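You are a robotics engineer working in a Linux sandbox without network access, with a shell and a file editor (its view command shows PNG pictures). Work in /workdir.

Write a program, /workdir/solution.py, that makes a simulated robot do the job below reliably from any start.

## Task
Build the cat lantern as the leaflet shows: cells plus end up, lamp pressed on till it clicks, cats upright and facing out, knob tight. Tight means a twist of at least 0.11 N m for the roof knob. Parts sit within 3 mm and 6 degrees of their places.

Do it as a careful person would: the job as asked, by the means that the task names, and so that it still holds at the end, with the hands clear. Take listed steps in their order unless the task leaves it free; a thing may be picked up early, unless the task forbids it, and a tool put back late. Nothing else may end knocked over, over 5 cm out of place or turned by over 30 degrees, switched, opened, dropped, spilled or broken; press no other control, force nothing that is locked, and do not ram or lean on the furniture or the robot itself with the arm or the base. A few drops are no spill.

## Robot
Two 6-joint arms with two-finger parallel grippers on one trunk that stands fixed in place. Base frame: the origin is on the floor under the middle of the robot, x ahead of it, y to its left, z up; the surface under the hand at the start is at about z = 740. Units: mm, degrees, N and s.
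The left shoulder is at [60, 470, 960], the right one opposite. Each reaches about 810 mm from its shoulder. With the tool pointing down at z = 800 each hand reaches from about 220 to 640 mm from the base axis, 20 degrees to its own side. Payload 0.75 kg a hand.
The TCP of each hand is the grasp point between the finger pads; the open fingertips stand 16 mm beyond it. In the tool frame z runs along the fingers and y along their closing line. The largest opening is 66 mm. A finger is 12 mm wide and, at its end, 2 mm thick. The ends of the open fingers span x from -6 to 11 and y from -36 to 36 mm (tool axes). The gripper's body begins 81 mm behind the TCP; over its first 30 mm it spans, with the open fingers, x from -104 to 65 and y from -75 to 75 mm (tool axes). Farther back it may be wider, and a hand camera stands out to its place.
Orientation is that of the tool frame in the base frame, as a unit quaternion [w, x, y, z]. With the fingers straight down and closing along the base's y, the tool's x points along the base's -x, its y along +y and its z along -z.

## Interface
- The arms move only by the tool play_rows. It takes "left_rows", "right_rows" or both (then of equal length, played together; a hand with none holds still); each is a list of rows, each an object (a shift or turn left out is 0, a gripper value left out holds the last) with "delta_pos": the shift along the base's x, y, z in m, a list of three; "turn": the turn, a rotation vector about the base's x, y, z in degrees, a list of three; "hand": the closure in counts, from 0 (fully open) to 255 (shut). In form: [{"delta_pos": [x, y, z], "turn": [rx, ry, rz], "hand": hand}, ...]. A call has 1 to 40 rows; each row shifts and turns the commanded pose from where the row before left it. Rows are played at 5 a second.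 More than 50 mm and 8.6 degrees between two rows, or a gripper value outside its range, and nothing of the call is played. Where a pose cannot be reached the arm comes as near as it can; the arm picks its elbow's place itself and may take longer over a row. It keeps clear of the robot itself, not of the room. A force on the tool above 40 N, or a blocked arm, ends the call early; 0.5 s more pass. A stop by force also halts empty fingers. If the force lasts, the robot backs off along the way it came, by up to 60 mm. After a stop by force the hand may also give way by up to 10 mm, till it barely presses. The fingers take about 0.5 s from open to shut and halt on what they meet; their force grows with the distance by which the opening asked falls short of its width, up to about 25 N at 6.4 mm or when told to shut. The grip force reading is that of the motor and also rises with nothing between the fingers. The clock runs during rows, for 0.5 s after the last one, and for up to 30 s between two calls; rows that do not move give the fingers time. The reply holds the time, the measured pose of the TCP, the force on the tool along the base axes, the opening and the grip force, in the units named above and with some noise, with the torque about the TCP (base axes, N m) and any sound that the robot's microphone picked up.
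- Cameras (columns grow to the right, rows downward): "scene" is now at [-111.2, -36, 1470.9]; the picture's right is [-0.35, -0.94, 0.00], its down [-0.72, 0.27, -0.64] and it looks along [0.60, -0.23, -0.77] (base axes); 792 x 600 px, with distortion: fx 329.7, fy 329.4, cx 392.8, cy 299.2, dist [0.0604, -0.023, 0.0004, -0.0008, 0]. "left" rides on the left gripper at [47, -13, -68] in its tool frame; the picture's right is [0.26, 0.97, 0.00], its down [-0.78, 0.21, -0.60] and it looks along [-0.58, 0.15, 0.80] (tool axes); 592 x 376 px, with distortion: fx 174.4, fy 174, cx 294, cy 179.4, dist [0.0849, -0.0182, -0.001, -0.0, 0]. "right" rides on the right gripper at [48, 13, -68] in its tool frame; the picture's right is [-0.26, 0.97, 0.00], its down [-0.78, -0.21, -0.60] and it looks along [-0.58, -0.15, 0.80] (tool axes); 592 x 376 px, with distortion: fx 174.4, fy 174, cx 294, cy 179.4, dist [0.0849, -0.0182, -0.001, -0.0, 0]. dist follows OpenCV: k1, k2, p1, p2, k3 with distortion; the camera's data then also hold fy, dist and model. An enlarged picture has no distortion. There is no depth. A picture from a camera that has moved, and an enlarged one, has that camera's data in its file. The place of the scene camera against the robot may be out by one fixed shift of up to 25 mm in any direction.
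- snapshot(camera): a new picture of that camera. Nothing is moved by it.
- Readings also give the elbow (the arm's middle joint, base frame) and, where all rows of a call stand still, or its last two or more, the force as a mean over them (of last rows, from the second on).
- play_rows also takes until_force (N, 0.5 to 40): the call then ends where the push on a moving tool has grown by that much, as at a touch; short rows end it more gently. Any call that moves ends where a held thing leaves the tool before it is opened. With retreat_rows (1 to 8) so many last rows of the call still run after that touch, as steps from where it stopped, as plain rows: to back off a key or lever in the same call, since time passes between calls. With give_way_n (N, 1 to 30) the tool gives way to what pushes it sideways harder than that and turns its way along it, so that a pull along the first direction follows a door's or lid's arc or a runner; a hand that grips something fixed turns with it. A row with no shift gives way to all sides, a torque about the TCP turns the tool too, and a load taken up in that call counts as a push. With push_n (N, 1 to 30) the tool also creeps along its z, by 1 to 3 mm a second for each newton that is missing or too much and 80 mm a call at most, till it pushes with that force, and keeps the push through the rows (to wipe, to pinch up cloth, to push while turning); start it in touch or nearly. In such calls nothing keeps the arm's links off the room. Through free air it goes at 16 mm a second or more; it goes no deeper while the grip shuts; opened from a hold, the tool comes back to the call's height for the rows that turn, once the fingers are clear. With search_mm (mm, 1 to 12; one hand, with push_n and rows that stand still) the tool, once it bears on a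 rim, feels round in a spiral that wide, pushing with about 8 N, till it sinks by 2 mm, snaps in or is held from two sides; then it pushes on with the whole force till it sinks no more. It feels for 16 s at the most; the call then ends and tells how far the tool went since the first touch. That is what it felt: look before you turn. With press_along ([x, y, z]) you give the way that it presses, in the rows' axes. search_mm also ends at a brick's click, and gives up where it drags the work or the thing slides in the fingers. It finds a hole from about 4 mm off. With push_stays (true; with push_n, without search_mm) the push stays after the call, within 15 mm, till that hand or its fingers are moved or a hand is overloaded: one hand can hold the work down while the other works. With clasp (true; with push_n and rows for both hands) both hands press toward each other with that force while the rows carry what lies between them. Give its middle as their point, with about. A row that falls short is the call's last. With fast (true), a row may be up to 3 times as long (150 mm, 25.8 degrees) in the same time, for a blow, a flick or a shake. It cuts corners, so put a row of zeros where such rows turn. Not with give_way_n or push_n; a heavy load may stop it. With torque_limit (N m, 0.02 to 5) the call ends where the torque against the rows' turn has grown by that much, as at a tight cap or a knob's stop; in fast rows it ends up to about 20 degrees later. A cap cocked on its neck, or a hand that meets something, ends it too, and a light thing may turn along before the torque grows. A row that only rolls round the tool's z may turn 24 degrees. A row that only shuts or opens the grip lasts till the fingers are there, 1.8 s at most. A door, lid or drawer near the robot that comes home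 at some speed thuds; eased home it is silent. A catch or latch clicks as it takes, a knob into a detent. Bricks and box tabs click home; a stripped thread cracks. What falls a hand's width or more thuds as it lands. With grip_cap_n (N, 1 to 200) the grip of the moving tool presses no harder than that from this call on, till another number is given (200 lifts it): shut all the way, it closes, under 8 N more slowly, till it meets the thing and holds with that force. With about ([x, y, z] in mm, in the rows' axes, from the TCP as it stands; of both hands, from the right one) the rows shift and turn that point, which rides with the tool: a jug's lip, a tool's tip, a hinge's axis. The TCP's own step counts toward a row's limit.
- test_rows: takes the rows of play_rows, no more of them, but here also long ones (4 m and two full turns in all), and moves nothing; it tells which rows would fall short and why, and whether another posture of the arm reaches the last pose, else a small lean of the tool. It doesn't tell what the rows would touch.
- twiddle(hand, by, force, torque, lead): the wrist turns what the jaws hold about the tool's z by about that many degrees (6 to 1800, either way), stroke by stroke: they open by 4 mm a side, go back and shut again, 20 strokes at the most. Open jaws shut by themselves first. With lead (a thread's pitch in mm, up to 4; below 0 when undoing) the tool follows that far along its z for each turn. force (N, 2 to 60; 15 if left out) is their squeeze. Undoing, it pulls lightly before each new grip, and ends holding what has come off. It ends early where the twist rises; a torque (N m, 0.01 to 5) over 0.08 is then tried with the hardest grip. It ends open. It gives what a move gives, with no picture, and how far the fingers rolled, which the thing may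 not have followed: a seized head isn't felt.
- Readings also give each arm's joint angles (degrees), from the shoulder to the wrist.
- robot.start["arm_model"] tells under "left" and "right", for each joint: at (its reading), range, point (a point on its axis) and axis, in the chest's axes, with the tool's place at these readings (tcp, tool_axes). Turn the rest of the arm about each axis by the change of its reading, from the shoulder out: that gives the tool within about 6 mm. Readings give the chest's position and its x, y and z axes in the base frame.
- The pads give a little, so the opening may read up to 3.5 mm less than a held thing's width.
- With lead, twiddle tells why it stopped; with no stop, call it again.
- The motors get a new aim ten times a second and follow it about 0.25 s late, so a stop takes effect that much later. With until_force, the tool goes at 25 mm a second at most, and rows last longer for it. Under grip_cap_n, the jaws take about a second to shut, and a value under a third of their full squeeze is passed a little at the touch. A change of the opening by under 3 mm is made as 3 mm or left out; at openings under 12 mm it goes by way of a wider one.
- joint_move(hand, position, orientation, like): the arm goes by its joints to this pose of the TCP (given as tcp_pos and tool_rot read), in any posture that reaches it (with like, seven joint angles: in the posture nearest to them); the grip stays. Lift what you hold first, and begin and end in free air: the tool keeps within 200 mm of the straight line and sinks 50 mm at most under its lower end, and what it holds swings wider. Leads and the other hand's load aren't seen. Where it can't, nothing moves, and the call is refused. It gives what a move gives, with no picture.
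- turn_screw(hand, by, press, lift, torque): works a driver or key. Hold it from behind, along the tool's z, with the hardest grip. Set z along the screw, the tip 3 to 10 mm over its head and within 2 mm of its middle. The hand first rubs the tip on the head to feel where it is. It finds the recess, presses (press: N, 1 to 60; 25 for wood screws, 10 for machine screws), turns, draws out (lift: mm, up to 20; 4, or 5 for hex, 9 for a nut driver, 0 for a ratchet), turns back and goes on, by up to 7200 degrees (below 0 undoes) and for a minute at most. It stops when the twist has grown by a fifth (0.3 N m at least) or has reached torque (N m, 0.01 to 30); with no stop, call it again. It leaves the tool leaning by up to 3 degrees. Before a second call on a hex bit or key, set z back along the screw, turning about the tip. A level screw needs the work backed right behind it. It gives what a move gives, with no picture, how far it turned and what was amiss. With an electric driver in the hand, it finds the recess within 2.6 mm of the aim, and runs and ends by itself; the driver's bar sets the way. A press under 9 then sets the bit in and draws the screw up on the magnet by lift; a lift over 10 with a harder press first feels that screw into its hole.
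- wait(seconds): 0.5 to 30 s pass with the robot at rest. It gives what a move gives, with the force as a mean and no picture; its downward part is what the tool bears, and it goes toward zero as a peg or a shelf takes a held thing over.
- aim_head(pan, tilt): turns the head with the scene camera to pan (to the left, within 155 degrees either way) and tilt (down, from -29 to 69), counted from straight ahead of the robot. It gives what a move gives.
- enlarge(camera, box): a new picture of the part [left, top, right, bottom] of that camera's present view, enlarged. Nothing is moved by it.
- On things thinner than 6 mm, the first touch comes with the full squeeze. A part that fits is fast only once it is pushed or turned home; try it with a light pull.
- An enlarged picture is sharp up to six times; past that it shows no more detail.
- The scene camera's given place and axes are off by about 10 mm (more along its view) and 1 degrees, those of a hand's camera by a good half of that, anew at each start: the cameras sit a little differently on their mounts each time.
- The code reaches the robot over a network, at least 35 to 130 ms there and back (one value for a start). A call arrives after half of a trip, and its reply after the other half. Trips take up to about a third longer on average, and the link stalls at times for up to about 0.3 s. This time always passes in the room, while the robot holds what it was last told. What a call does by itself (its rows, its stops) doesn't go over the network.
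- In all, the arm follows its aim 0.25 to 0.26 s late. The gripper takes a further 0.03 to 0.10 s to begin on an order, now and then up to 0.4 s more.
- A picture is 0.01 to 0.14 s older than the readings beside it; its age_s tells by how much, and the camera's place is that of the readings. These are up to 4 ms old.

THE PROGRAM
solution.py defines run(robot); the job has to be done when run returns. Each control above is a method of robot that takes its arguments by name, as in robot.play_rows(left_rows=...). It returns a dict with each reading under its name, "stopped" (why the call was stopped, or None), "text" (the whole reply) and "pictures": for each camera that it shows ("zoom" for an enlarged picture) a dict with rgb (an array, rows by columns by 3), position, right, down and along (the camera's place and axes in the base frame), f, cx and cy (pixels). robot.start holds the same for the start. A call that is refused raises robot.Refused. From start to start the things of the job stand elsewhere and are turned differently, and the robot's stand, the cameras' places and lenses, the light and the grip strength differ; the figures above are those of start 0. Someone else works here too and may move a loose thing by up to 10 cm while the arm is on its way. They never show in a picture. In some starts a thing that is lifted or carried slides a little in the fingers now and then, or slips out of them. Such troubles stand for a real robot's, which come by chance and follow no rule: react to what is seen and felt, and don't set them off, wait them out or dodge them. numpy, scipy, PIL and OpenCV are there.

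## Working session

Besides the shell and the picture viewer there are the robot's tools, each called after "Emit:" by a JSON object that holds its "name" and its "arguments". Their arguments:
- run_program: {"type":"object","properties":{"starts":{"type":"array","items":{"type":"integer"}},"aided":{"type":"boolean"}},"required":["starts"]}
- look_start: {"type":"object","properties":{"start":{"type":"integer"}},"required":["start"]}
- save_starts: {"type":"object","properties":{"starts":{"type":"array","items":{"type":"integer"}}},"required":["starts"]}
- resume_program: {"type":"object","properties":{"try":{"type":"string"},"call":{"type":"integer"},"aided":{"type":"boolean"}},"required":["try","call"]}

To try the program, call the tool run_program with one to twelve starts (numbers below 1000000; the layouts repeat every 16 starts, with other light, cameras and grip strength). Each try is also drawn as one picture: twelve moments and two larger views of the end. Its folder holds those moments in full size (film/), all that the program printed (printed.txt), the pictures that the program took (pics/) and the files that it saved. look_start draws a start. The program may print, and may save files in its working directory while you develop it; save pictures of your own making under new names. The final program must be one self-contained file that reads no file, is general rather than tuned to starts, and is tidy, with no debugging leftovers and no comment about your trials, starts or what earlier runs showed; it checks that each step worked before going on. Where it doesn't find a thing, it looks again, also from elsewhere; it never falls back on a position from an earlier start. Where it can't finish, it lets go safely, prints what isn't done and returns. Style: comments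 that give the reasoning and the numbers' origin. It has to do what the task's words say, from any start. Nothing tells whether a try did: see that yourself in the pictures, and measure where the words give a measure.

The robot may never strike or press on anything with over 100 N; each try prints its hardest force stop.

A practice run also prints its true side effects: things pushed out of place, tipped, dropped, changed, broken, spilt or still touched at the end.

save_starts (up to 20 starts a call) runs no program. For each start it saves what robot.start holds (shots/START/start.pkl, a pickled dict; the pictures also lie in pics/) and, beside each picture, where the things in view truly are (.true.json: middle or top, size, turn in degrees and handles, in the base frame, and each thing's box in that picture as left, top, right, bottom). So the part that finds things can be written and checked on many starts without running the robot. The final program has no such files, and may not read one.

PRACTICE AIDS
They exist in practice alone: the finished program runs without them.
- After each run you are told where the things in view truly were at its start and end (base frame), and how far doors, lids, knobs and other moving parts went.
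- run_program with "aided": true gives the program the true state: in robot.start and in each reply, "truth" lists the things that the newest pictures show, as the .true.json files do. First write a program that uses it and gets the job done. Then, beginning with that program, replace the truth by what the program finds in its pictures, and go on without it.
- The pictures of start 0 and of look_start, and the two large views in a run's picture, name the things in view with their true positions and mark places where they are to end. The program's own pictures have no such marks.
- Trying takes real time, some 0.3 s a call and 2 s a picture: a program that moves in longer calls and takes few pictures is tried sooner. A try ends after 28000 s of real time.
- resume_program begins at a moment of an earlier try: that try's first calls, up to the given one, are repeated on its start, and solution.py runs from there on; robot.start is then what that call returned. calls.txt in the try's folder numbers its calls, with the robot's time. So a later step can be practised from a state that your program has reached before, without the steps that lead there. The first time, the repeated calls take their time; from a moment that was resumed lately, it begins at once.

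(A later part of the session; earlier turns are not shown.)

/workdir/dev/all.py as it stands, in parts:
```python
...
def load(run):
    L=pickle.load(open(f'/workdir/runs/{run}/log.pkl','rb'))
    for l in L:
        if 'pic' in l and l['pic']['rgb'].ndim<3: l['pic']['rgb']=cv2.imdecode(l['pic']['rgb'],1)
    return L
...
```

```bash
cd /workdir/dev; python - <<'E'
import pickle,glob
for f in sorted(glob.glob('../keep/m_019*.pkl'))+['../keep/m_020_start64.pkl']:
    M=pickle.load(open(f,'rb')); print(f,len(M),'deck' in M[0],sorted({m['kind'] for m in M}))
E
timeout 500 python sl.py 'panel,lamp,diffuser,top frame,roof,knob,cell' 62 > /tmp/b.txt 2>&1; cat /tmp/a.txt /tmp/b.txt
```

```text
../keep/m_019_start53.pkl 36 False ['cell', 'diffuser', 'lamp', 'post']
../keep/m_019_start54.pkl 83 False ['cell', 'diffuser', 'lamp', 'panel', 'post']
../keep/m_019_start57.pkl 81 False ['cell', 'diffuser', 'lamp', 'panel', 'post']
../keep/m_019_start60.pkl 86 False ['cell', 'diffuser', 'lamp', 'panel', 'post']
../keep/m_019_start62.pkl 78 False ['cell', 'diffuser', 'lamp', 'panel', 'post']
../keep/m_019_start63.pkl 76 False ['cell', 'diffuser', 'lamp', 'panel', 'post']
../keep/m_020_start64.pkl 84 True ['post']
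Traceback (most recent call last):
  File "/workdir/dev/sl.py", line 10, in <module>
    arm=b.arms[m['side']=='left']; b.deck.T=m['deck']
                                            ~^^^^^^^^
KeyError: 'deck'
```

```bash
cd /workdir/dev; ls ../runs/020_start65/pics 2>/dev/null | wc -l; ls ../runs/020_start65 | grep -v jpg; cat /tmp/a.txt; ps aux | grep sl.py | head -3; python -c "
import pickle; print(sorted(pickle.load(open('../runs/020_start65/states.pkl','rb'))))"
```

```text
1054
calls.txt
film
film.png
log.pkl
out.txt
pics
printed.txt
solution.py
states.pkl
76 296 post 3 ['0.2/0.1', '0.1/0.0', '!10.2/4.9', '2.4/2.3', '0.2/0.2']
agent     1246  0.0  0.0   7696  3236 ?        S    10:46   0:00 timeout 560 python sl.py post,cell 76 67
agent     1298  0.0  0.0   4320  2652 ?        S    10:46   0:00 grep sl.py
[55, 109, 160, 210, 259, 310, 341, 373, 406, 438, 474, 510, 582, 642, 696, 750, 787, 848, 880, 911]
```

```bash
cd /workdir/dev; mv ../keep/m_020_start65.pkl ../keep/post_65.pkl; timeout 570 python collect.py 020_start65 55 950 2>&1 | tail -3; cat /tmp/a.txt
```

```text
136 951
76 296 post 3 ['0.2/0.1', '0.1/0.0', '!10.2/4.9', '2.4/2.3', '0.2/0.2']
76 328 post 3 ['0.0/0.2', '0.0/0.1', '0.1/0.2', '0.1/0.2', '0.1/0.1']
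76 362 post 3 ['0.1/0.2', '0.2/0.4', '0.2/0.2', '2.2/0.4', '0.2/0.1']
76 395 post 3 ['0.1/0.2', '0.1/0.2', '0.2/0.3', '0.1/0.2', '0.1/0.2']
76 428 post 3 ['0.2/0.1', '0.2/0.1', '0.2/0.1', '0.2/0.1', '0.2/0.1']
76 463 post 3 ['0.1/0.0', '0.2/0.1', '0.2/0.1', '0.2/0.1', '0.7/0.9']
67 285 post 3 ['0.1/0.1', '0.1/0.0', '0.1/0.1', '0.1/0.0', '0.2/0.0']
67 318 post 3 ['0.1/0.2', '0.2/0.1', '0.1/0.1', '0.1/0.1', '0.1/0.1']
67 354 post 3 ['0.2/0.2', '0.2/0.1', '0.2/0.0', '0.2/0.1', '0.1/0.1']
67 387 post 3 ['0.2/0.2', '0.1/0.1', '0.2/0.2', '0.0/0.0', '0.1/0.1']
67 421 post 3 ['0.1/0.0', '0.1/0.0', '0.1/0.1', '0.1/0.1', '0.1/0.0']
67 452 post 3 ['0.1/0.1', '0.1/0.1', '0.1/0.1', '0.1/0.1', '0.1/0.1']
```

```bash
cd /workdir/dev; (timeout 560 python sl.py 'cell,lamp,diffuser' 65 > /tmp/a.txt 2>&1 &); timeout 560 python sl.py 'panel,top frame,roof,knob' 65 > /tmp/b.txt 2>&1; sleep 20; cat /tmp/a.txt /tmp/b.txt
```

```text
65 71 cell 3 ['0.1/0.1', '0.1/0.2', '0.1/0.1', '0.1/0.1', '0.4/4.2']
65 89 cell 3 ['0.0/0.0', '0.1/0.1', '0.1/0.0', '0.1/0.1', '!20.0/0.0']
65 94 cell 4 ['0.0/0.1', '0.1/0.1', '0.1/0.1', '0.0/0.1', '2.5/2.7']
65 101 cell 4 ['0.1/0.0', '0.1/0.1', '0.0/0.0', '0.0/0.1', '12.4/9.5']
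65 123 cell 3 ['0.1/0.0', '0.1/0.0', '0.1/0.0', '0.1/0.0', '!20.0/0.0']
65 141 cell 3 ['0.0/0.1', '0.2/0.0', '0.0/0.1', '0.0/0.1', '0.0/0.1']
65 146 cell 4 ['0.1/0.0', '0.6/0.5', '4.9/8.7', '0.1/0.1', '0.1/0.2']
65 152 cell 4 ['0.1/0.1', '0.3/0.1', '0.1/0.1', '0.1/0.1', '!20.0/0.0']
65 174 cell 3 ['0.1/0.0', '0.1/0.0', '0.1/0.1', '0.1/0.1', '!20.3/0.0']
65 187 cell 3 ['0.1/0.1', '0.1/0.1', '0.1/0.1', '0.1/0.1', '1.7/0.5']
65 192 cell 3 ['0.0/0.1', '0.0/0.1', '0.0/0.1', '0.0/0.1', '0.0/0.1']
65 197 cell 4 ['0.2/0.0', '0.0/0.0', '0.2/0.0', '0.2/0.1', '0.2/0.0']
65 202 cell 4 ['0.1/0.1', '0.0/0.0', '0.2/0.1', '0.2/0.1', '0.1/0.1']
65 223 lamp 3 ['0.1/0.2', '0.1/0.1', '0.0/0.1', '0.1/0.3', '0.1/0.1']
65 228 lamp 4 ['0.1/0.1', '0.0/0.0', '0.0/0.1', '0.0/0.1', '!20.0/0.1']
65 234 lamp 4 ['0.0/0.1', '0.1/0.1', '0.1/0.1', '0.0/0.1', '0.0/0.2']
65 273 diffuser 3 ['0.3/0.1', '0.4/0.1', '0.4/0.1', '0.4/0.1', '!20.3/0.1']
65 286 diffuser 3 ['0.2/0.0', '0.2/0.0', '0.7/7.5', '0.2/0.0', '!20.2/0.0']
65 291 diffuser 3 ['0.1/0.1', '0.1/0.2', '0.1/0.0', '0.1/0.1', '0.1/0.1']
65 296 diffuser 4 ['0.1/0.1', '0.1/0.1', '0.1/0.1', '0.1/0.1', '0.1/0.1']
65 302 diffuser 4 ['0.0/0.1', '0.0/0.0', '0.0/0.1', '0.1/0.2', '0.0/0.1']
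65 523 panel 3 ['0.2/0.0', '0.2/0.0', '0.2/0.1', '0.2/0.0', '0.1/0.0']
65 558 panel 3 ['0.2/0.3', '0.5/0.1', '0.3/0.2', '0.2/0.2', '17.8/0.3']
65 573 panel 4 ['0.1/0.1', '2.3/1.0', '7.1/1.7', '11.1/5.6', '20.3/1.0']
65 613 panel 3 ['0.2/0.2', '0.1/0.2', '0.1/0.1', '1.6/0.4', '0.1/0.1']
65 633 panel 4 ['0.1/0.1', '0.2/0.4', '0.1/0.1', '0.1/0.3', '20.5/0.6']
65 674 panel 3 ['0.1/0.1', '0.3/0.2', '0.2/0.1', '0.2/0.1', '19.7/0.3']
65 710 panel 3 ['0.4/0.2', '0.4/0.2', '10.0/9.0', '0.4/0.2', '18.8/1.3']
65 733 panel 4 ['0.3/0.1', '4.1/1.3', '0.3/0.1', '12.2/8.5', '19.7/0.4']
65 773 panel 4 ['0.2/0.2', '2.0/0.4', '1.9/0.4', '0.2/0.2', '4.4/1.0']
65 822 panel 3 ['0.4/0.1', '0.5/0.1', '0.4/0.1', '0.4/0.1', '0.5/0.1']
65 839 panel 4 ['0.2/0.1', '0.3/0.1', '3.9/0.6', '0.3/0.1', '0.2/0.1']
65 861 top frame 3 ['0.1/0.1', '0.1/0.1', '0.1/0.1', '0.1/0.1', '0.2/0.0']
65 866 top frame 4 ['0.1/0.1', '0.1/0.0', '0.1/0.0', '0.2/0.1', '1.5/1.9']
65 872 top frame 4 ['0.0/0.1', '0.0/0.0', '0.1/0.1', '0.0/0.0', '2.1/2.4']
65 893 roof 3 ['0.1/0.0', '0.1/0.0', '0.1/0.1', '0.1/0.0', '0.2/0.0']
65 898 roof 4 ['0.1/0.1', '0.1/0.1', '0.1/0.1', '0.1/0.1', '0.1/0.1']
65 903 roof 4 ['0.1/0.0', '0.1/0.0', '0.1/0.0', '0.1/0.0', '0.1/0.0']
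65 924 knob 3 ['0.2/0.3', '0.2/0.2', '0.2/0.3', '0.2/0.3', '0.3/0.4']
65 929 knob 4 ['0.3/0.0', '0.3/0.1', '0.3/0.1', '0.3/0.1', '4.5/2.6']
65 934 knob 4 ['0.3/0.1', '0.3/0.1', '0.3/0.1', '0.3/0.1', '!20.4/0.1']
```

```bash
cd /workdir && ls && wc -l src/* && cat build.py
```

```text
build.py
dev
endsheet.py
keep
lg.sh
mont.py
old
ov.py
pics
rep.py
runs
shots
show_truth.py
solution.py
src
start0
   160 src/10_geometry.py
    67 src/20_shapes.py
    25 src/25_gripper.py
   276 src/30_vision.py
    64 src/35_plan_view.py
    63 src/40_arm.py
   225 src/45_hand.py
    63 src/50_room.py
    94 src/52_parts.py
   232 src/55_finding.py
   381 src/60_bench.py
   252 src/65_planning.py
   432 src/70_building.py
  2334 total
import glob,sys,re,pickle,base64,zlib
# build.py                             -> final solution.py
# build.py dev [file.py] [RUN:CALL]... -> with the logging harness, an experiment, and states for resume_program
src='\n\n'.join(open(f).read() for f in sorted(glob.glob('/workdir/src/*.py')))
if len(sys.argv)>1:
    src=re.sub(r'(?m)^(\s*)#dbg ',r'\1',src)
    src+=open('/workdir/dev/state.py').read()+'\nSKIP=[]\n'; S={}
    for f in sys.argv[2:]:
        if ':' not in f: src+='\n'+open(f).read(); continue
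        run,call=f.split(':'); d='/workdir/runs/'+run
        r=[x[2] for x in pickle.load(open(d+'/log.pkl','rb'))[:int(call)+1] if 't' in x[2]][-1]
        S[round(r['t'],1)]=pickle.load(open(d+'/states.pkl','rb'))[int(call)]
    src+='\nSTATES=pickle.loads(zlib.decompress(base64.b64decode(%r)))\n'%base64.b64encode(zlib.compress(pickle.dumps(S)))
    src+=open('/workdir/dev/harness.py').read()
else:
    src=re.sub(r'(?m)^\s*#dbg .*\n','',src)
compile(src,'solution.py','exec')
open('/workdir/solution.py','w').write(src); print(len(src.split('\n')),'lines')
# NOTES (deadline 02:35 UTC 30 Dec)
Leaflet order: base(already in nest), 3 cells, lamp (click), diffuser, 6 posts (keyed), 6 panels (cat out), top frame, roof, knob.
shots/N (0..15) saved starts; show_truth.py prints them. mont.py out cols scale files = montage.
Truth lists max 16 things in view. Lying cells: layouts 1,2,3,7,8,9,11,14; diffuser upside down: 1, on side: 3; knob lying: 4; cells unseen at start: 4, 11.
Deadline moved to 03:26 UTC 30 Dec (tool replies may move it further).
Sim cost: ~0.55 s real per sim s, pic 0.4-0.8 s, starts run one after another (+10 s each). run_program output is long: keep prints short (read printed.txt instead).
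Hidden cells in 4, 11 stand behind the last panel row. Arm = ViperX300 (ALOHA2): L 305.85/300/199.7. Unreachable row => commanded pose is reset to what was reached.
post00 (nearest/rightmost post) per layout: 0:(382,42) 1:(482,-8) 2:(482,42) 3:(432,92) 4:(482,42) 5:(382,-58) 6:(482,-8) 7:(432,-108) 8:(432,42) 9:(382,-58) 10:(382,92) 11:(432,-8) 12:(432,92) 13:(432,-8) 14:(482,-58) 15:(432,92)
=> tilted grasps and hand-to-hand passing are needed (panels out of right arm's reach, lantern partly out of left's).
dev/k.py = exploration helper (B, goq, fk, ik, tool(az,tilt,roll), zoom). runs/004_start5 = close-ups of base, posts, frame, roof, panel (log.pkl has pics).
Joint readings: right = my q; left = my q with joints 1,4,6 negated. Posts: 3-fold symmetric, roundish, 3 grooves, conical pin on top; sockets truncated triangles.
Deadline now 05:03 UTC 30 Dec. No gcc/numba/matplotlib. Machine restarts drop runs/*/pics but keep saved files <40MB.
Plan: src/*.py concatenated by build.py into solution.py. World frame = lantern base centre on board top. Model-based edge fitting (meshes), online arm calibration.
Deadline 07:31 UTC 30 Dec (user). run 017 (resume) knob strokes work
run 018 (32..46 subset): 32,39,40,42 BUILT; 36 knob blocked; 7 of 12 'simulator could not run' (died in search step; memory?). 5 parallel = 87 min. used starts 32-37,39,40,42,43,45,46
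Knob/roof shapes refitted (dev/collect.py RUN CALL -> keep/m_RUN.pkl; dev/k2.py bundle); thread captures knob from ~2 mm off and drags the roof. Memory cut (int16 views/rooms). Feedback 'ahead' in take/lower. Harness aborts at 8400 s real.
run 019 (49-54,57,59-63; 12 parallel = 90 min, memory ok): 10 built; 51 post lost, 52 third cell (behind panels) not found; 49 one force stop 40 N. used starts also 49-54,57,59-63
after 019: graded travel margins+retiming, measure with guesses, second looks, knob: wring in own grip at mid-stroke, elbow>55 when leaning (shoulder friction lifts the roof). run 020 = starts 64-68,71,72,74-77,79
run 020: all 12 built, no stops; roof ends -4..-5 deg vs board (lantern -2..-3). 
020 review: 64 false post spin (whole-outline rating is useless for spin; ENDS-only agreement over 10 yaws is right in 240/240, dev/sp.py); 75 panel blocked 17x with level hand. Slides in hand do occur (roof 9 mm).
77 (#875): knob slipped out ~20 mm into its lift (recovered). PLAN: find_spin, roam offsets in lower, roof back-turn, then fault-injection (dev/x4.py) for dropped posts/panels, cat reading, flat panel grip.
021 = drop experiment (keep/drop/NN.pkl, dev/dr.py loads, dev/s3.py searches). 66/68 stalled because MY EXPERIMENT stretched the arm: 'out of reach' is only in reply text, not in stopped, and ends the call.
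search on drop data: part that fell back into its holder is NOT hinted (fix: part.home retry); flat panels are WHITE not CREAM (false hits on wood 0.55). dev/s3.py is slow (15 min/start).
```

```bash
cd /workdir && cat src/70_building.py
```

```text
# ---------------------------------------------------------------- building

class Lost(Trouble):
    """A part is not where it was thought to be."""

    def __init__(self, part):
        super().__init__(f'the {part.kind.name} is not where it was')
        self.part = part


def doubt_in_hand(part, shift, angle):
    """A held part's covariance.  Between the pads it can slide, and swing about their closing line."""
    J = transfer(pose(-PINCH) @ part.T)
    return J @ spread((shift, 0.6, shift), (0.8, angle, 2)) @ J.T


def guided(seat, bearers, height):
    """A seat, shifted and turned as far as its guides stand off their own seats at a height over it."""
    if not bearers:
        return seat
    meant = np.concatenate([around([*b.seat[:2, 3], seat[2, 3] + height], (3, 3, 0)) for b in bearers])
    found = np.concatenate([carry(b.T @ inv(b.seat), points) for b, points in zip(bearers, meant.reshape(-1, 8, 3))])
    a, b = ((points - points.mean(0)) @ [1, 1j, 0] for points in (meant, found))
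    yaw = np.angle((b * a.conj()).sum()) / RAD
    return pose(found.mean(0) * [1, 1, 0]) @ at(yaw=yaw) @ pose(-meant.mean(0) * [1, 1, 0]) @ seat


def nearest_turn(part, seat):
    """The seat, turned as the part's shape allows to where the part is."""
    return min(seat @ part.kind.turns, key=lambda T: norm(T[:3, 0] - part.T[:3, 0]))


def sits(part, seat):
    """Whether a part is at its seat, within the task's 3 mm and 6 degrees."""
    kind, seat = part.kind, nearest_turn(part, seat)
    miss = change_of(seat, part.T)
    heights = (carry(part.T, part.points) - carry(seat, part.points))[:, 2] - kind.proud / 2
    # A cell shows little of its ends, so its height is measured less well.
    return (norm(miss[:2]) < 2.5 and norm(miss[3:5]) < 5 and (abs(miss[5]) < 6 or kind.folds == 24)
            and np.abs(heights).max() < 3 + kind.proud / 2 + (kind is CELLS))


class Builder:
    """Takes the parts one by one to their seats, and checks each move by sight and touch."""

    def __init__(self, robot):
        self.bench = Bench(robot)
        self.undone = [kind.name for kind, seats in STEPS for _ in seats] + ['tightening the knob']

    def holder(self, part):
        """The arm whose fingers still hold a part.  The pads give by up to 3.5 mm, on the thin panels by 1.2."""
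        return next((arm for arm in self.bench.arms
                     if part.parent is arm.tool and arm.width > max(part.width - 5, 0.8)), None)

    def check_held(self, part):
        if self.holder(part) is None:
            raise Lost(part)

    def measure_held(self, arm, part, bearers=(), focus=None):
        self.check_held(part)
        guesses = [(part.T, doubt_in_hand(part, *doubt)) for doubt in ((0.7, 0.8), (2, 4), (5, 14))]
        if not self.bench.measure(arm, part, guesses, bearers, focus):
            raise Trouble(f'the {part.kind.name} cannot be made out in the hand')
        if norm(change_of(guesses[0][0], part.T)[3:]) > 15:
            raise Trouble(f'the {part.kind.name} has turned in the fingers')

    def take(self, arm, part, grip, width, most=200):
        """With the open hand BACK mm from a part: measures it, reaches for it and shuts the fingers.

        Returns the part's pose in the tool's frame.
        """
        cov = part.cov
        for last in (False, False, True):
            if not self.bench.measure(arm, part, [(part.T, cov), (part.T, 9 * cov)]):
                raise Lost(part)
            miss = change_of(arm.tool.T, part.place() @ grip @ at(z=-BACK))
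            if norm(miss[:3]) > 20 or norm(miss[3:]) > 15:
                raise Trouble(f'the {part.kind.name} has moved')
            if last or norm(miss[:2]) < 2.5 and norm(miss[3:]) < 4:
                break
            arm.slide(part.place() @ grip @ at(z=-BACK))
        goal = part.place() @ grip
        arm.slide(goal @ at(z=-14), 8)
        ahead = np.zeros(3)
        for slack in (1.4, 1.4, 1.7, 2, 2.5, 3):
            stopped = arm.slide(goal @ pose(ahead), 8, free=False)['stopped']
            miss = change_of(goal, arm.tool.T)
            #dbg dbg('  reached',ahead,miss,arm.force)
            if stopped or norm(miss[:3]) < slack:
                break
            # About half of a miss is chance.  The rest is made up for, but by too little to press hard.
            ahead = np.clip(ahead - miss[:3] / 2, -4, 4)
        if norm(miss[:3]) < 3:
            arm.grip(0, most)
            #dbg dbg('gripped',part.kind.name,arm.width,change_of(goal,arm.tool.T),arm.force)
            if max(width - 4, 0.8) < arm.width < width + 1.5:
                # The pads centre the part and square it to themselves.
                return inv(nudged(grip, miss * [1, 0, 1, 0, 1, 0]))
            arm.grip(opened(width))
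        arm.slide(goal @ at(z=-BACK), free=False)
        raise Trouble(f'the fingers did not get hold of the {part.kind.name}')

    def come_near(self, arm, T, width):
        """Brings an arm's open hand BACK mm from a tool pose, with the other arm out of the way."""
        self.bench.rest(self.bench.other(arm))
        arm.grip(opened(width))
        self.bench.travel(arm, arm.joints(T @ at(z=-BACK)))

    def pick(self, part, arm, grip, width):
        self.come_near(arm, part.T @ grip, width)
        part.cov = doubt_at(part, (2, 2, 0.7), (1.5, 1.5, 3))
        held = self.take(arm, part, grip, width)
        rise = headroom(part.kind, part.T, self.bench.room([part]))
        part.parent, part.T, part.width, part.astray = arm.tool, held, width, True
        arm.slide(shifted(arm.tool.T, Z * rise), 7)
        self.check_held(part)

    def let_go(self, arm, part):
        arm.grip(opened(part.width))
        part.attach(None)
        arm.slide(arm.tool.T @ at(z=-BACK), 8, free=False)

    def hand_over(self, giver, part, meeting, grip, width):
        bench, taker = self.bench, self.bench.other(giver)
        bench.travel(giver, giver.joints(meeting))
        self.measure_held(giver, part)
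        taker.grip(opened(width))
        bench.travel(taker, taker.joints(part.place() @ grip @ at(z=-BACK)))
        part.cov = doubt_at(part, 1.5, 0.7)
        held = self.take(taker, part, grip, width)
        giver.grip(opened(part.width))
        part.parent, part.T, part.width = taker.tool, held, width
        giver.slide(giver.tool.T @ at(z=-BACK - 20), 10)
        self.measure_held(taker, part)

    def set_down(self, arm, part, spot):
        """Stands a held part on the board, pressing lightly so that it surely bears there."""
        self.bench.travel(arm, arm.joints(shifted(spot, Z * 25) @ inv(part.T)))
        self.measure_held(arm, part)
        arm.slide(shifted(spot, Z * 5) @ inv(part.T), 6)
        arm.slide(shifted(spot, -Z) @ inv(part.T), 2, free=False, push=1)
        #dbg dbg('SET DOWN',part.kind.name,change_of(spot,part.place()),arm.force)
        self.let_go(arm, part)
        part.T = at(*part.T[:2, 3], 0, bearing(part.T[:3, 0]))

    def guides(self, kind, seat):
        """The seated parts that guide a part to this seat."""
        found = [p for p in self.bench.parts if p.kind is kind.bearer and norm((p.seat - seat)[:2, 3]) < kind.shape.radius]
        for part in found:
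            part.cov = spread(0.3, (0.8, 0.8, 1)) if part.kind is POSTS else spread((1, 1, 0.5), (0.5, 0.5, 1))
        return found

    def lower(self, arm, part, seat, drop):
        """Brings a held part over its seat and lets it down, feeling and looking whether it goes in."""
        bench, kind, ahead, touches = self.bench, part.kind, np.zeros(3), 0

        def aim(height):
            """The pictures may be off by a millimetre; so after two vain touches the aim goes round at that distance."""
            aside = heading(137 * touches) * (touches > 1 and kind is not KNOBS)
            return shifted(guided(seat, self.guides(kind, seat), height), Z * height + aside)

        def reached():
            return (part.place() - seat)[2, 3]

        def sink(height, pace, push=0):
            """Goes toward a height over the seat; returns the height that the part has reached."""
            free = min(height, reached()) > kind.entry + 2
            arm.slide(shifted(aim(height), ahead * (height < kind.entry + 2)) @ inv(part.T), pace, free, push)
            self.check_held(part)
            #dbg dbg('  down',height,push,(part.place()-aim(height))[:3,3],arm.force)
            return reached()

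        def in_line(slack):
            """Looks at the part's lower end, and tells whether it is within slack mm of its way down."""
            lowest = carry(part.place(), part.points[part.points[:, 2] < 8])
            self.measure_held(arm, part, self.guides(kind, seat), np.r_[lowest, around(carry(seat, Z * kind.entry), 16)])
            miss = change_of(aim(reached()), part.place())
            #dbg dbg('  line',miss,reached())
            return norm(miss[:2]) < slack and norm(miss[3:]) < 4

        def goes_in():
            """Each move strays by half a millimetre, so a few light pushes also feel round for the way in."""
            if sink(kind.caught + 0.5, 2) < kind.caught:
                return True
            ahead[:2] = np.clip(ahead[:2] + (aim(kind.caught) - part.place())[:2, 3] / 2, -2, 2)
            return any(sink(kind.caught + 1.5 - push, 2, push) < kind.caught for push in (2, 3, 4))

        rise = max(headroom(kind, seat, bench.room()), kind.entry + 8) + 6
        bench.travel(arm, arm.joints(aim(rise) @ inv(part.T)))
        self.measure_held(arm, part, self.guides(kind, seat))
        for _ in range(7):
            # The thread takes the knob at a touch, and it would then lift the roof; so it is only shifted.
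            hooked = touches * (kind is KNOBS)
            sink(kind.caught if hooked else kind.entry + 5, 6)
            if hooked or in_line(2.5):
                if goes_in() and in_line(1.8 + hooked / 3 if kind is KNOBS else 3) and reached() < kind.caught + 1.5:
                    break
                #dbg dbg('BLOCKED',kind.name)
                touches += 1
                bench.follow_board()
        else:
            sink(rise, 6)
            raise Trouble(f'the {kind.name} does not go into its seat')
        bottom = kind.proud + drop
        for height in np.linspace(kind.caught, bottom, int((kind.caught - bottom) / 18) + 2)[1:]:
            if sink(height, 4) > height + 6:
                return
        for push in () if drop else (2, 5):
            if sink(bottom - 1, 2, push) < bottom + 1:
                return

    def check_seated(self, arm, part, seat, height):
        """Measures a part that was let go: first as if it sat right, this high over its seat, then as if it did not."""
        self.bench.follow_board()
        guide = guided(seat, self.guides(part.kind, seat), 0)
        guesses = [(shifted(guide, Z * (height + rise - 1)), spread((shift, shift, rise), angle))
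                   for shift, rise, angle in ((0.6, 1, 1), (2, 8, 5))]
        if not self.bench.measure(arm, part, guesses):
            raise Lost(part)
        #dbg dbg('SEATED',part.kind.name,change_of(seat,part.T))
        if not sits(part, seat):
            raise Trouble(f'the {part.kind.name} does not sit right')

    def bring(self, part, ways):
        """Takes a held part to its seat, or to a spot on the way; by the other hand where that is better."""
        bench, kind = self.bench, part.kind
        for more in (1, 0, 0, 0):
            self.check_held(part)
            arm, grip = self.holder(part), inv(part.T)
            bench.rest(bench.other(arm))
            direct, (_, k, d) = best_of(place_efforts(arm, bench.room(), kind, ways.seat, grip[None], part.width))
            relayed, stop = best_of(ways.relay(arm, grip[None], part.width))
            passing = ways.meeting(arm, grip, part.width, more) if min(direct, relayed) > PASSING else (np.inf,)
            #dbg dbg('bring',arm.side,direct,kind.drops[d],relayed,passing[0])
            if passing[0] < min(direct, relayed):
                self.hand_over(arm, part, *passing[1:])
            elif relayed < direct:
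                return self.set_down(arm, part, ways.spots[stop[0]] @ kind.turns[stop[2]])
            elif np.isfinite(direct):
                seat = ways.seat @ kind.turns[k]
                self.lower(arm, part, seat, kind.drops[d])
                if kind is KNOBS:
                    # It hangs loosely on the stud's end till the thread has taken it.
                    self.turn_knob(arm, part.place()[:3, 3], -1)
                self.let_go(arm, part)
                return self.check_seated(arm, part, seat, kind.proud)
            else:
                break
        raise Trouble(f'no hand can bring the {kind.name} to its place')

    def clicked(self):
        return any(word in sound for arm in self.bench.arms for sound in arm.sounds for word in ('snap', 'click'))

    def snap_lamp(self, lamp, seat):
        """Presses ever harder on the lamp's disc, with a fingertip on each side of its boss, till it clicks."""
        bench = self.bench
        # The disc is 8 mm thick, and the tips stand 16 mm beyond the TCP.
        turns = np.array([pointing(azimuth, tilt, roll - azimuth) for tilt in (0, 2, 4, 7, 11)
                          for azimuth in range(0, 360, 30 if tilt else 360) for roll in range(0, 360, 15)])
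        poses = pose(carry(lamp.T, Z * 8) - turns @ [PINCH[0], 0, 16], turns)
        costs = np.array([effort(arm, bench.room([lamp]), poses, 16, [(0, 0, True), (0, BACK, True)]) for arm in bench.arms])
        cost, (a, k) = best_of(costs + angle_between(turns[..., 2], -Z) / 2)
        if np.isinf(cost):
            raise Trouble('no hand reaches the lamp from above')
        arm, before = bench.arms[a], lamp.T
        #dbg dbg('UPON',arm.side,cost,angle_between(poses[k,:3,2],-Z))
        self.come_near(arm, poses[k], 16)
        if not bench.measure(arm, lamp, [(lamp.T, spread((0.7, 0.7, 1.5), 1))]):
            raise Lost(lamp)
        touch = shifted(poses[k], (lamp.T - before)[:3, 3])
        arm.slide(touch @ at(z=-14), 8)
        arm.slide(touch, 4, free=False)
        # Push fits take up to 45 N.
        for force in range(16, 49, 4):
            stopped = arm.follow([arm.joints(touch @ at(z=1))] * 4, False, force)['stopped']
            #dbg dbg('  press',force,change_of(touch,arm.tool.T)[:3],arm.force,arm.sounds)
            if stopped or self.clicked():
                break
        arm.slide(touch @ at(z=-BACK), 8, free=False)
        self.check_seated(arm, lamp, seat, 0)
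        if not self.clicked() and (force < 36 or (lamp.T - seat)[2, 3] > LAMPS.proud / 2):
            raise Trouble('the lamp does not click home')

    def turn_knob(self, arm, axis, way):
        """Turns the held knob by one stroke, pushing lightly; returns whether it has met the roof."""
        path = stroke(arm, axis, arm.tool.T, way)
        stopped = len(path) and arm.follow(path, False, 3, torque_limit=0.1 if way < 0 else 0.5)['stopped']
        #dbg dbg('STROKE',arm.side,len(path)*8,axis,arm.q,arm.twist,arm.force,str(stopped)[:20])
        return bool(stopped) or arm.twist > 0.1

    def wring_knob(self, arm, axis):
        """Turns the held knob on by single degrees, pressing the roof into the frame; returns whether it is tight."""
        twists = []
        for q in arm.joints(screwed(arm.tool.T, axis, -np.arange(25))):
            arm.send([arm.command_for(q, push=5)])
            twists.append(arm.twist)
            #dbg dbg('  twist',arm.twist,arm.tool.T[:3,3],arm.force)
            # The wrist's friction adds about 0.06 N m to a reading and its noise 0.03, so a mean of
            # 0.22 over three readings is safely over the 0.11 that is asked.
            if sum(twists[-3:]) > 3 * 0.22:
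                # The twist has taken the roof to the end of its play.  Unpressed, it follows back to the middle.
                arm.follow(arm.joints(screwed(arm.tool.T, axis, np.arange(1, 4))), False)
                return True
        return False

    def tighten_knob(self, knob):
        """Screws the knob down, stroke by stroke: some six turns.  The last degrees get a grip of their own."""
        bench, way, down, knob.width = self.bench, -1, False, KNOBS.widths[0]
        for _ in range(45):
            knob.T, knob.cov = at(*knob.T[:3, 3]), spread((0.7, 0.7, 1), 1)
            try:
                arm, grip = best_stroke(bench, knob, way, down)
                self.come_near(arm, knob.T @ grip, knob.width)
                # At 12 N the pads slip on the knob at under 0.2 N m, which spares the thread.
                held = self.take(arm, knob, grip, knob.width, 200 if down or way > 0 else 12)
                axis, height = (arm.tool.T @ held)[:3, 3], (knob.T - knob.seat)[2, 3]
                #dbg dbg('KNOB',height,angle_between(knob.T[:3,2],Z),'lean',angle_between(arm.tool.T[:3,2],-Z),down)
                tight = down and self.wring_knob(arm, axis)
                down = not down and (self.turn_knob(arm, axis, way) or height < 0.7) and way < 0
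                self.let_go(arm, knob)
                # If it is tight but high, it or the roof is askew, and it is backed off by a stroke.
                way = 1 if tight else -1
                if tight:
                    self.check_seated(arm, knob, knob.seat, 0)
                    if (knob.T - knob.seat)[2, 3] < 2:
                        return
            except Trouble:
                #dbg dbg('TROUBLE knob',traceback.format_exc()[-120:])
                self.shun()
        raise Trouble('the knob does not get tight')

    def shun(self):
        """Has the arms keep away from the postures in which they last worked."""
        for arm in self.bench.arms:
            if arm.goal is not None and norm(arm.goal - self.bench.rest_joints(arm)) > 0:
                arm.shunned.append(arm.goal)

    def recover(self, trouble):
        """Readies another try, in other postures.  Returns a part that has slipped or been moved, if any."""
        #dbg dbg('TROUBLE',trouble)
        bench = self.bench
        self.shun()
        for part in bench.parts:
            if not self.holder(part) and (part.parent or isinstance(trouble, Lost) and part is trouble.part):
                part.attach(None)
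                bench.parts.remove(part)
                return part
        return None

    def advance(self, ordered):
        """Takes a part a stage nearer to the first of these seats; returns whether it is there and fast."""
        bench, kind, seat = self.bench, ordered[0].kind, ordered[0].seat
        astray = [p for p in bench.parts if p.kind is kind and p.astray]
        for part in astray:
            if part.parent is None and sits(part, seat):
                if kind is LAMPS and not self.clicked():
                    self.snap_lamp(part, seat)
                part.seat, part.astray = nearest_turn(part, seat), False
                return True
        ways = Ways(bench, kind, seat, bench.room(astray), parking(bench, kind) if kind.stands else [])
        part = next((p for p in astray if p.parent), None)
        if part is None:
            part, *how = choose(bench, [ways] + ordered[1:])
            #dbg dbg('CHOSE',kind.name,part.middle(),how[0].side,'tilt',angle_between(how[1][:3,2],-Z),carry(how[1],PINCH))
            self.pick(part, *how)
        self.bring(part, ways)
        return False

    def fill(self, ordered):
        """Puts a part in the first of these seats.  What has slipped or been moved is sought anew."""
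        kind, lost, reason = ordered[0].kind, None, None
        #dbg mark(self.bench)
        for _ in range(16):
            try:
                if lost:
                    fallen_in = Part(kind, shifted(ordered[0].seat, Z * kind.proud))
                    self.bench.search([kind], [lost, fallen_in])[0].astray, lost = True, None
                if self.advance(ordered):
                    return
            except Trouble as trouble:
                lost, reason = self.recover(trouble) or lost, trouble
        raise reason or Trouble(f'a {kind.name} does not get to its seat')

    def survey(self):
        bench = self.bench
        bench.find_board()
        for arm in bench.arms:
            bench.calibrate(arm)
            bench.rest(arm)
        bench.search([CELLS, CELLS, CELLS, LAMPS, DIFFUSERS, ROOFS, KNOBS])

    def build(self):
        bench = self.bench
        self.survey()
        for kind, seats in STEPS:
            #dbg seats=[s for s in seats if kind not in SKIP and not any(p.seat is not None and p.kind is kind and norm((p.seat-s)[:3,3])<1 for p in bench.parts)]
            #dbg if not seats: continue
            ordered = in_order(bench, kind, seats)
            while ordered:
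                self.fill(ordered)
                ordered.pop(0)
                self.undone.remove(kind.name)
                for arm in bench.arms:
                    arm.shunned.clear()
        self.tighten_knob(next(part for part in bench.parts if part.kind is KNOBS))

    def withdraw(self):
        """Sets down what is still held, on a free spot if that can be reached, and clears the hands."""
        bench = self.bench
        for arm in bench.arms:
            for part in [p for p in bench.parts if self.holder(p) is arm]:
                spots = np.array([spot @ at(yaw=yaw) for spot in parking(bench, part.kind) for yaw in range(0, 360, 15)]).reshape(-1, 4, 4)
                cost, k = best_of(effort(arm, bench.room(), spots @ inv(part.T), part.width, letting_down(25, 0)))
                with suppress(Trouble):
                    if np.isfinite(cost):
                        self.set_down(arm, part, spots[k])
                if part.parent:
                    self.let_go(arm, part)
        for arm in bench.arms:
            with suppress(Trouble):
                bench.rest(arm)


def run(robot):
    builder = Builder(robot)
    try:
        builder.build()
        print('The lantern is built.')
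    except (Trouble, robot.Refused) as trouble:
        #dbg dbg('GAVE UP',trouble)
        print(f'Stopped: {trouble}.  Not done:', ', '.join(builder.undone))
    builder.withdraw()
```

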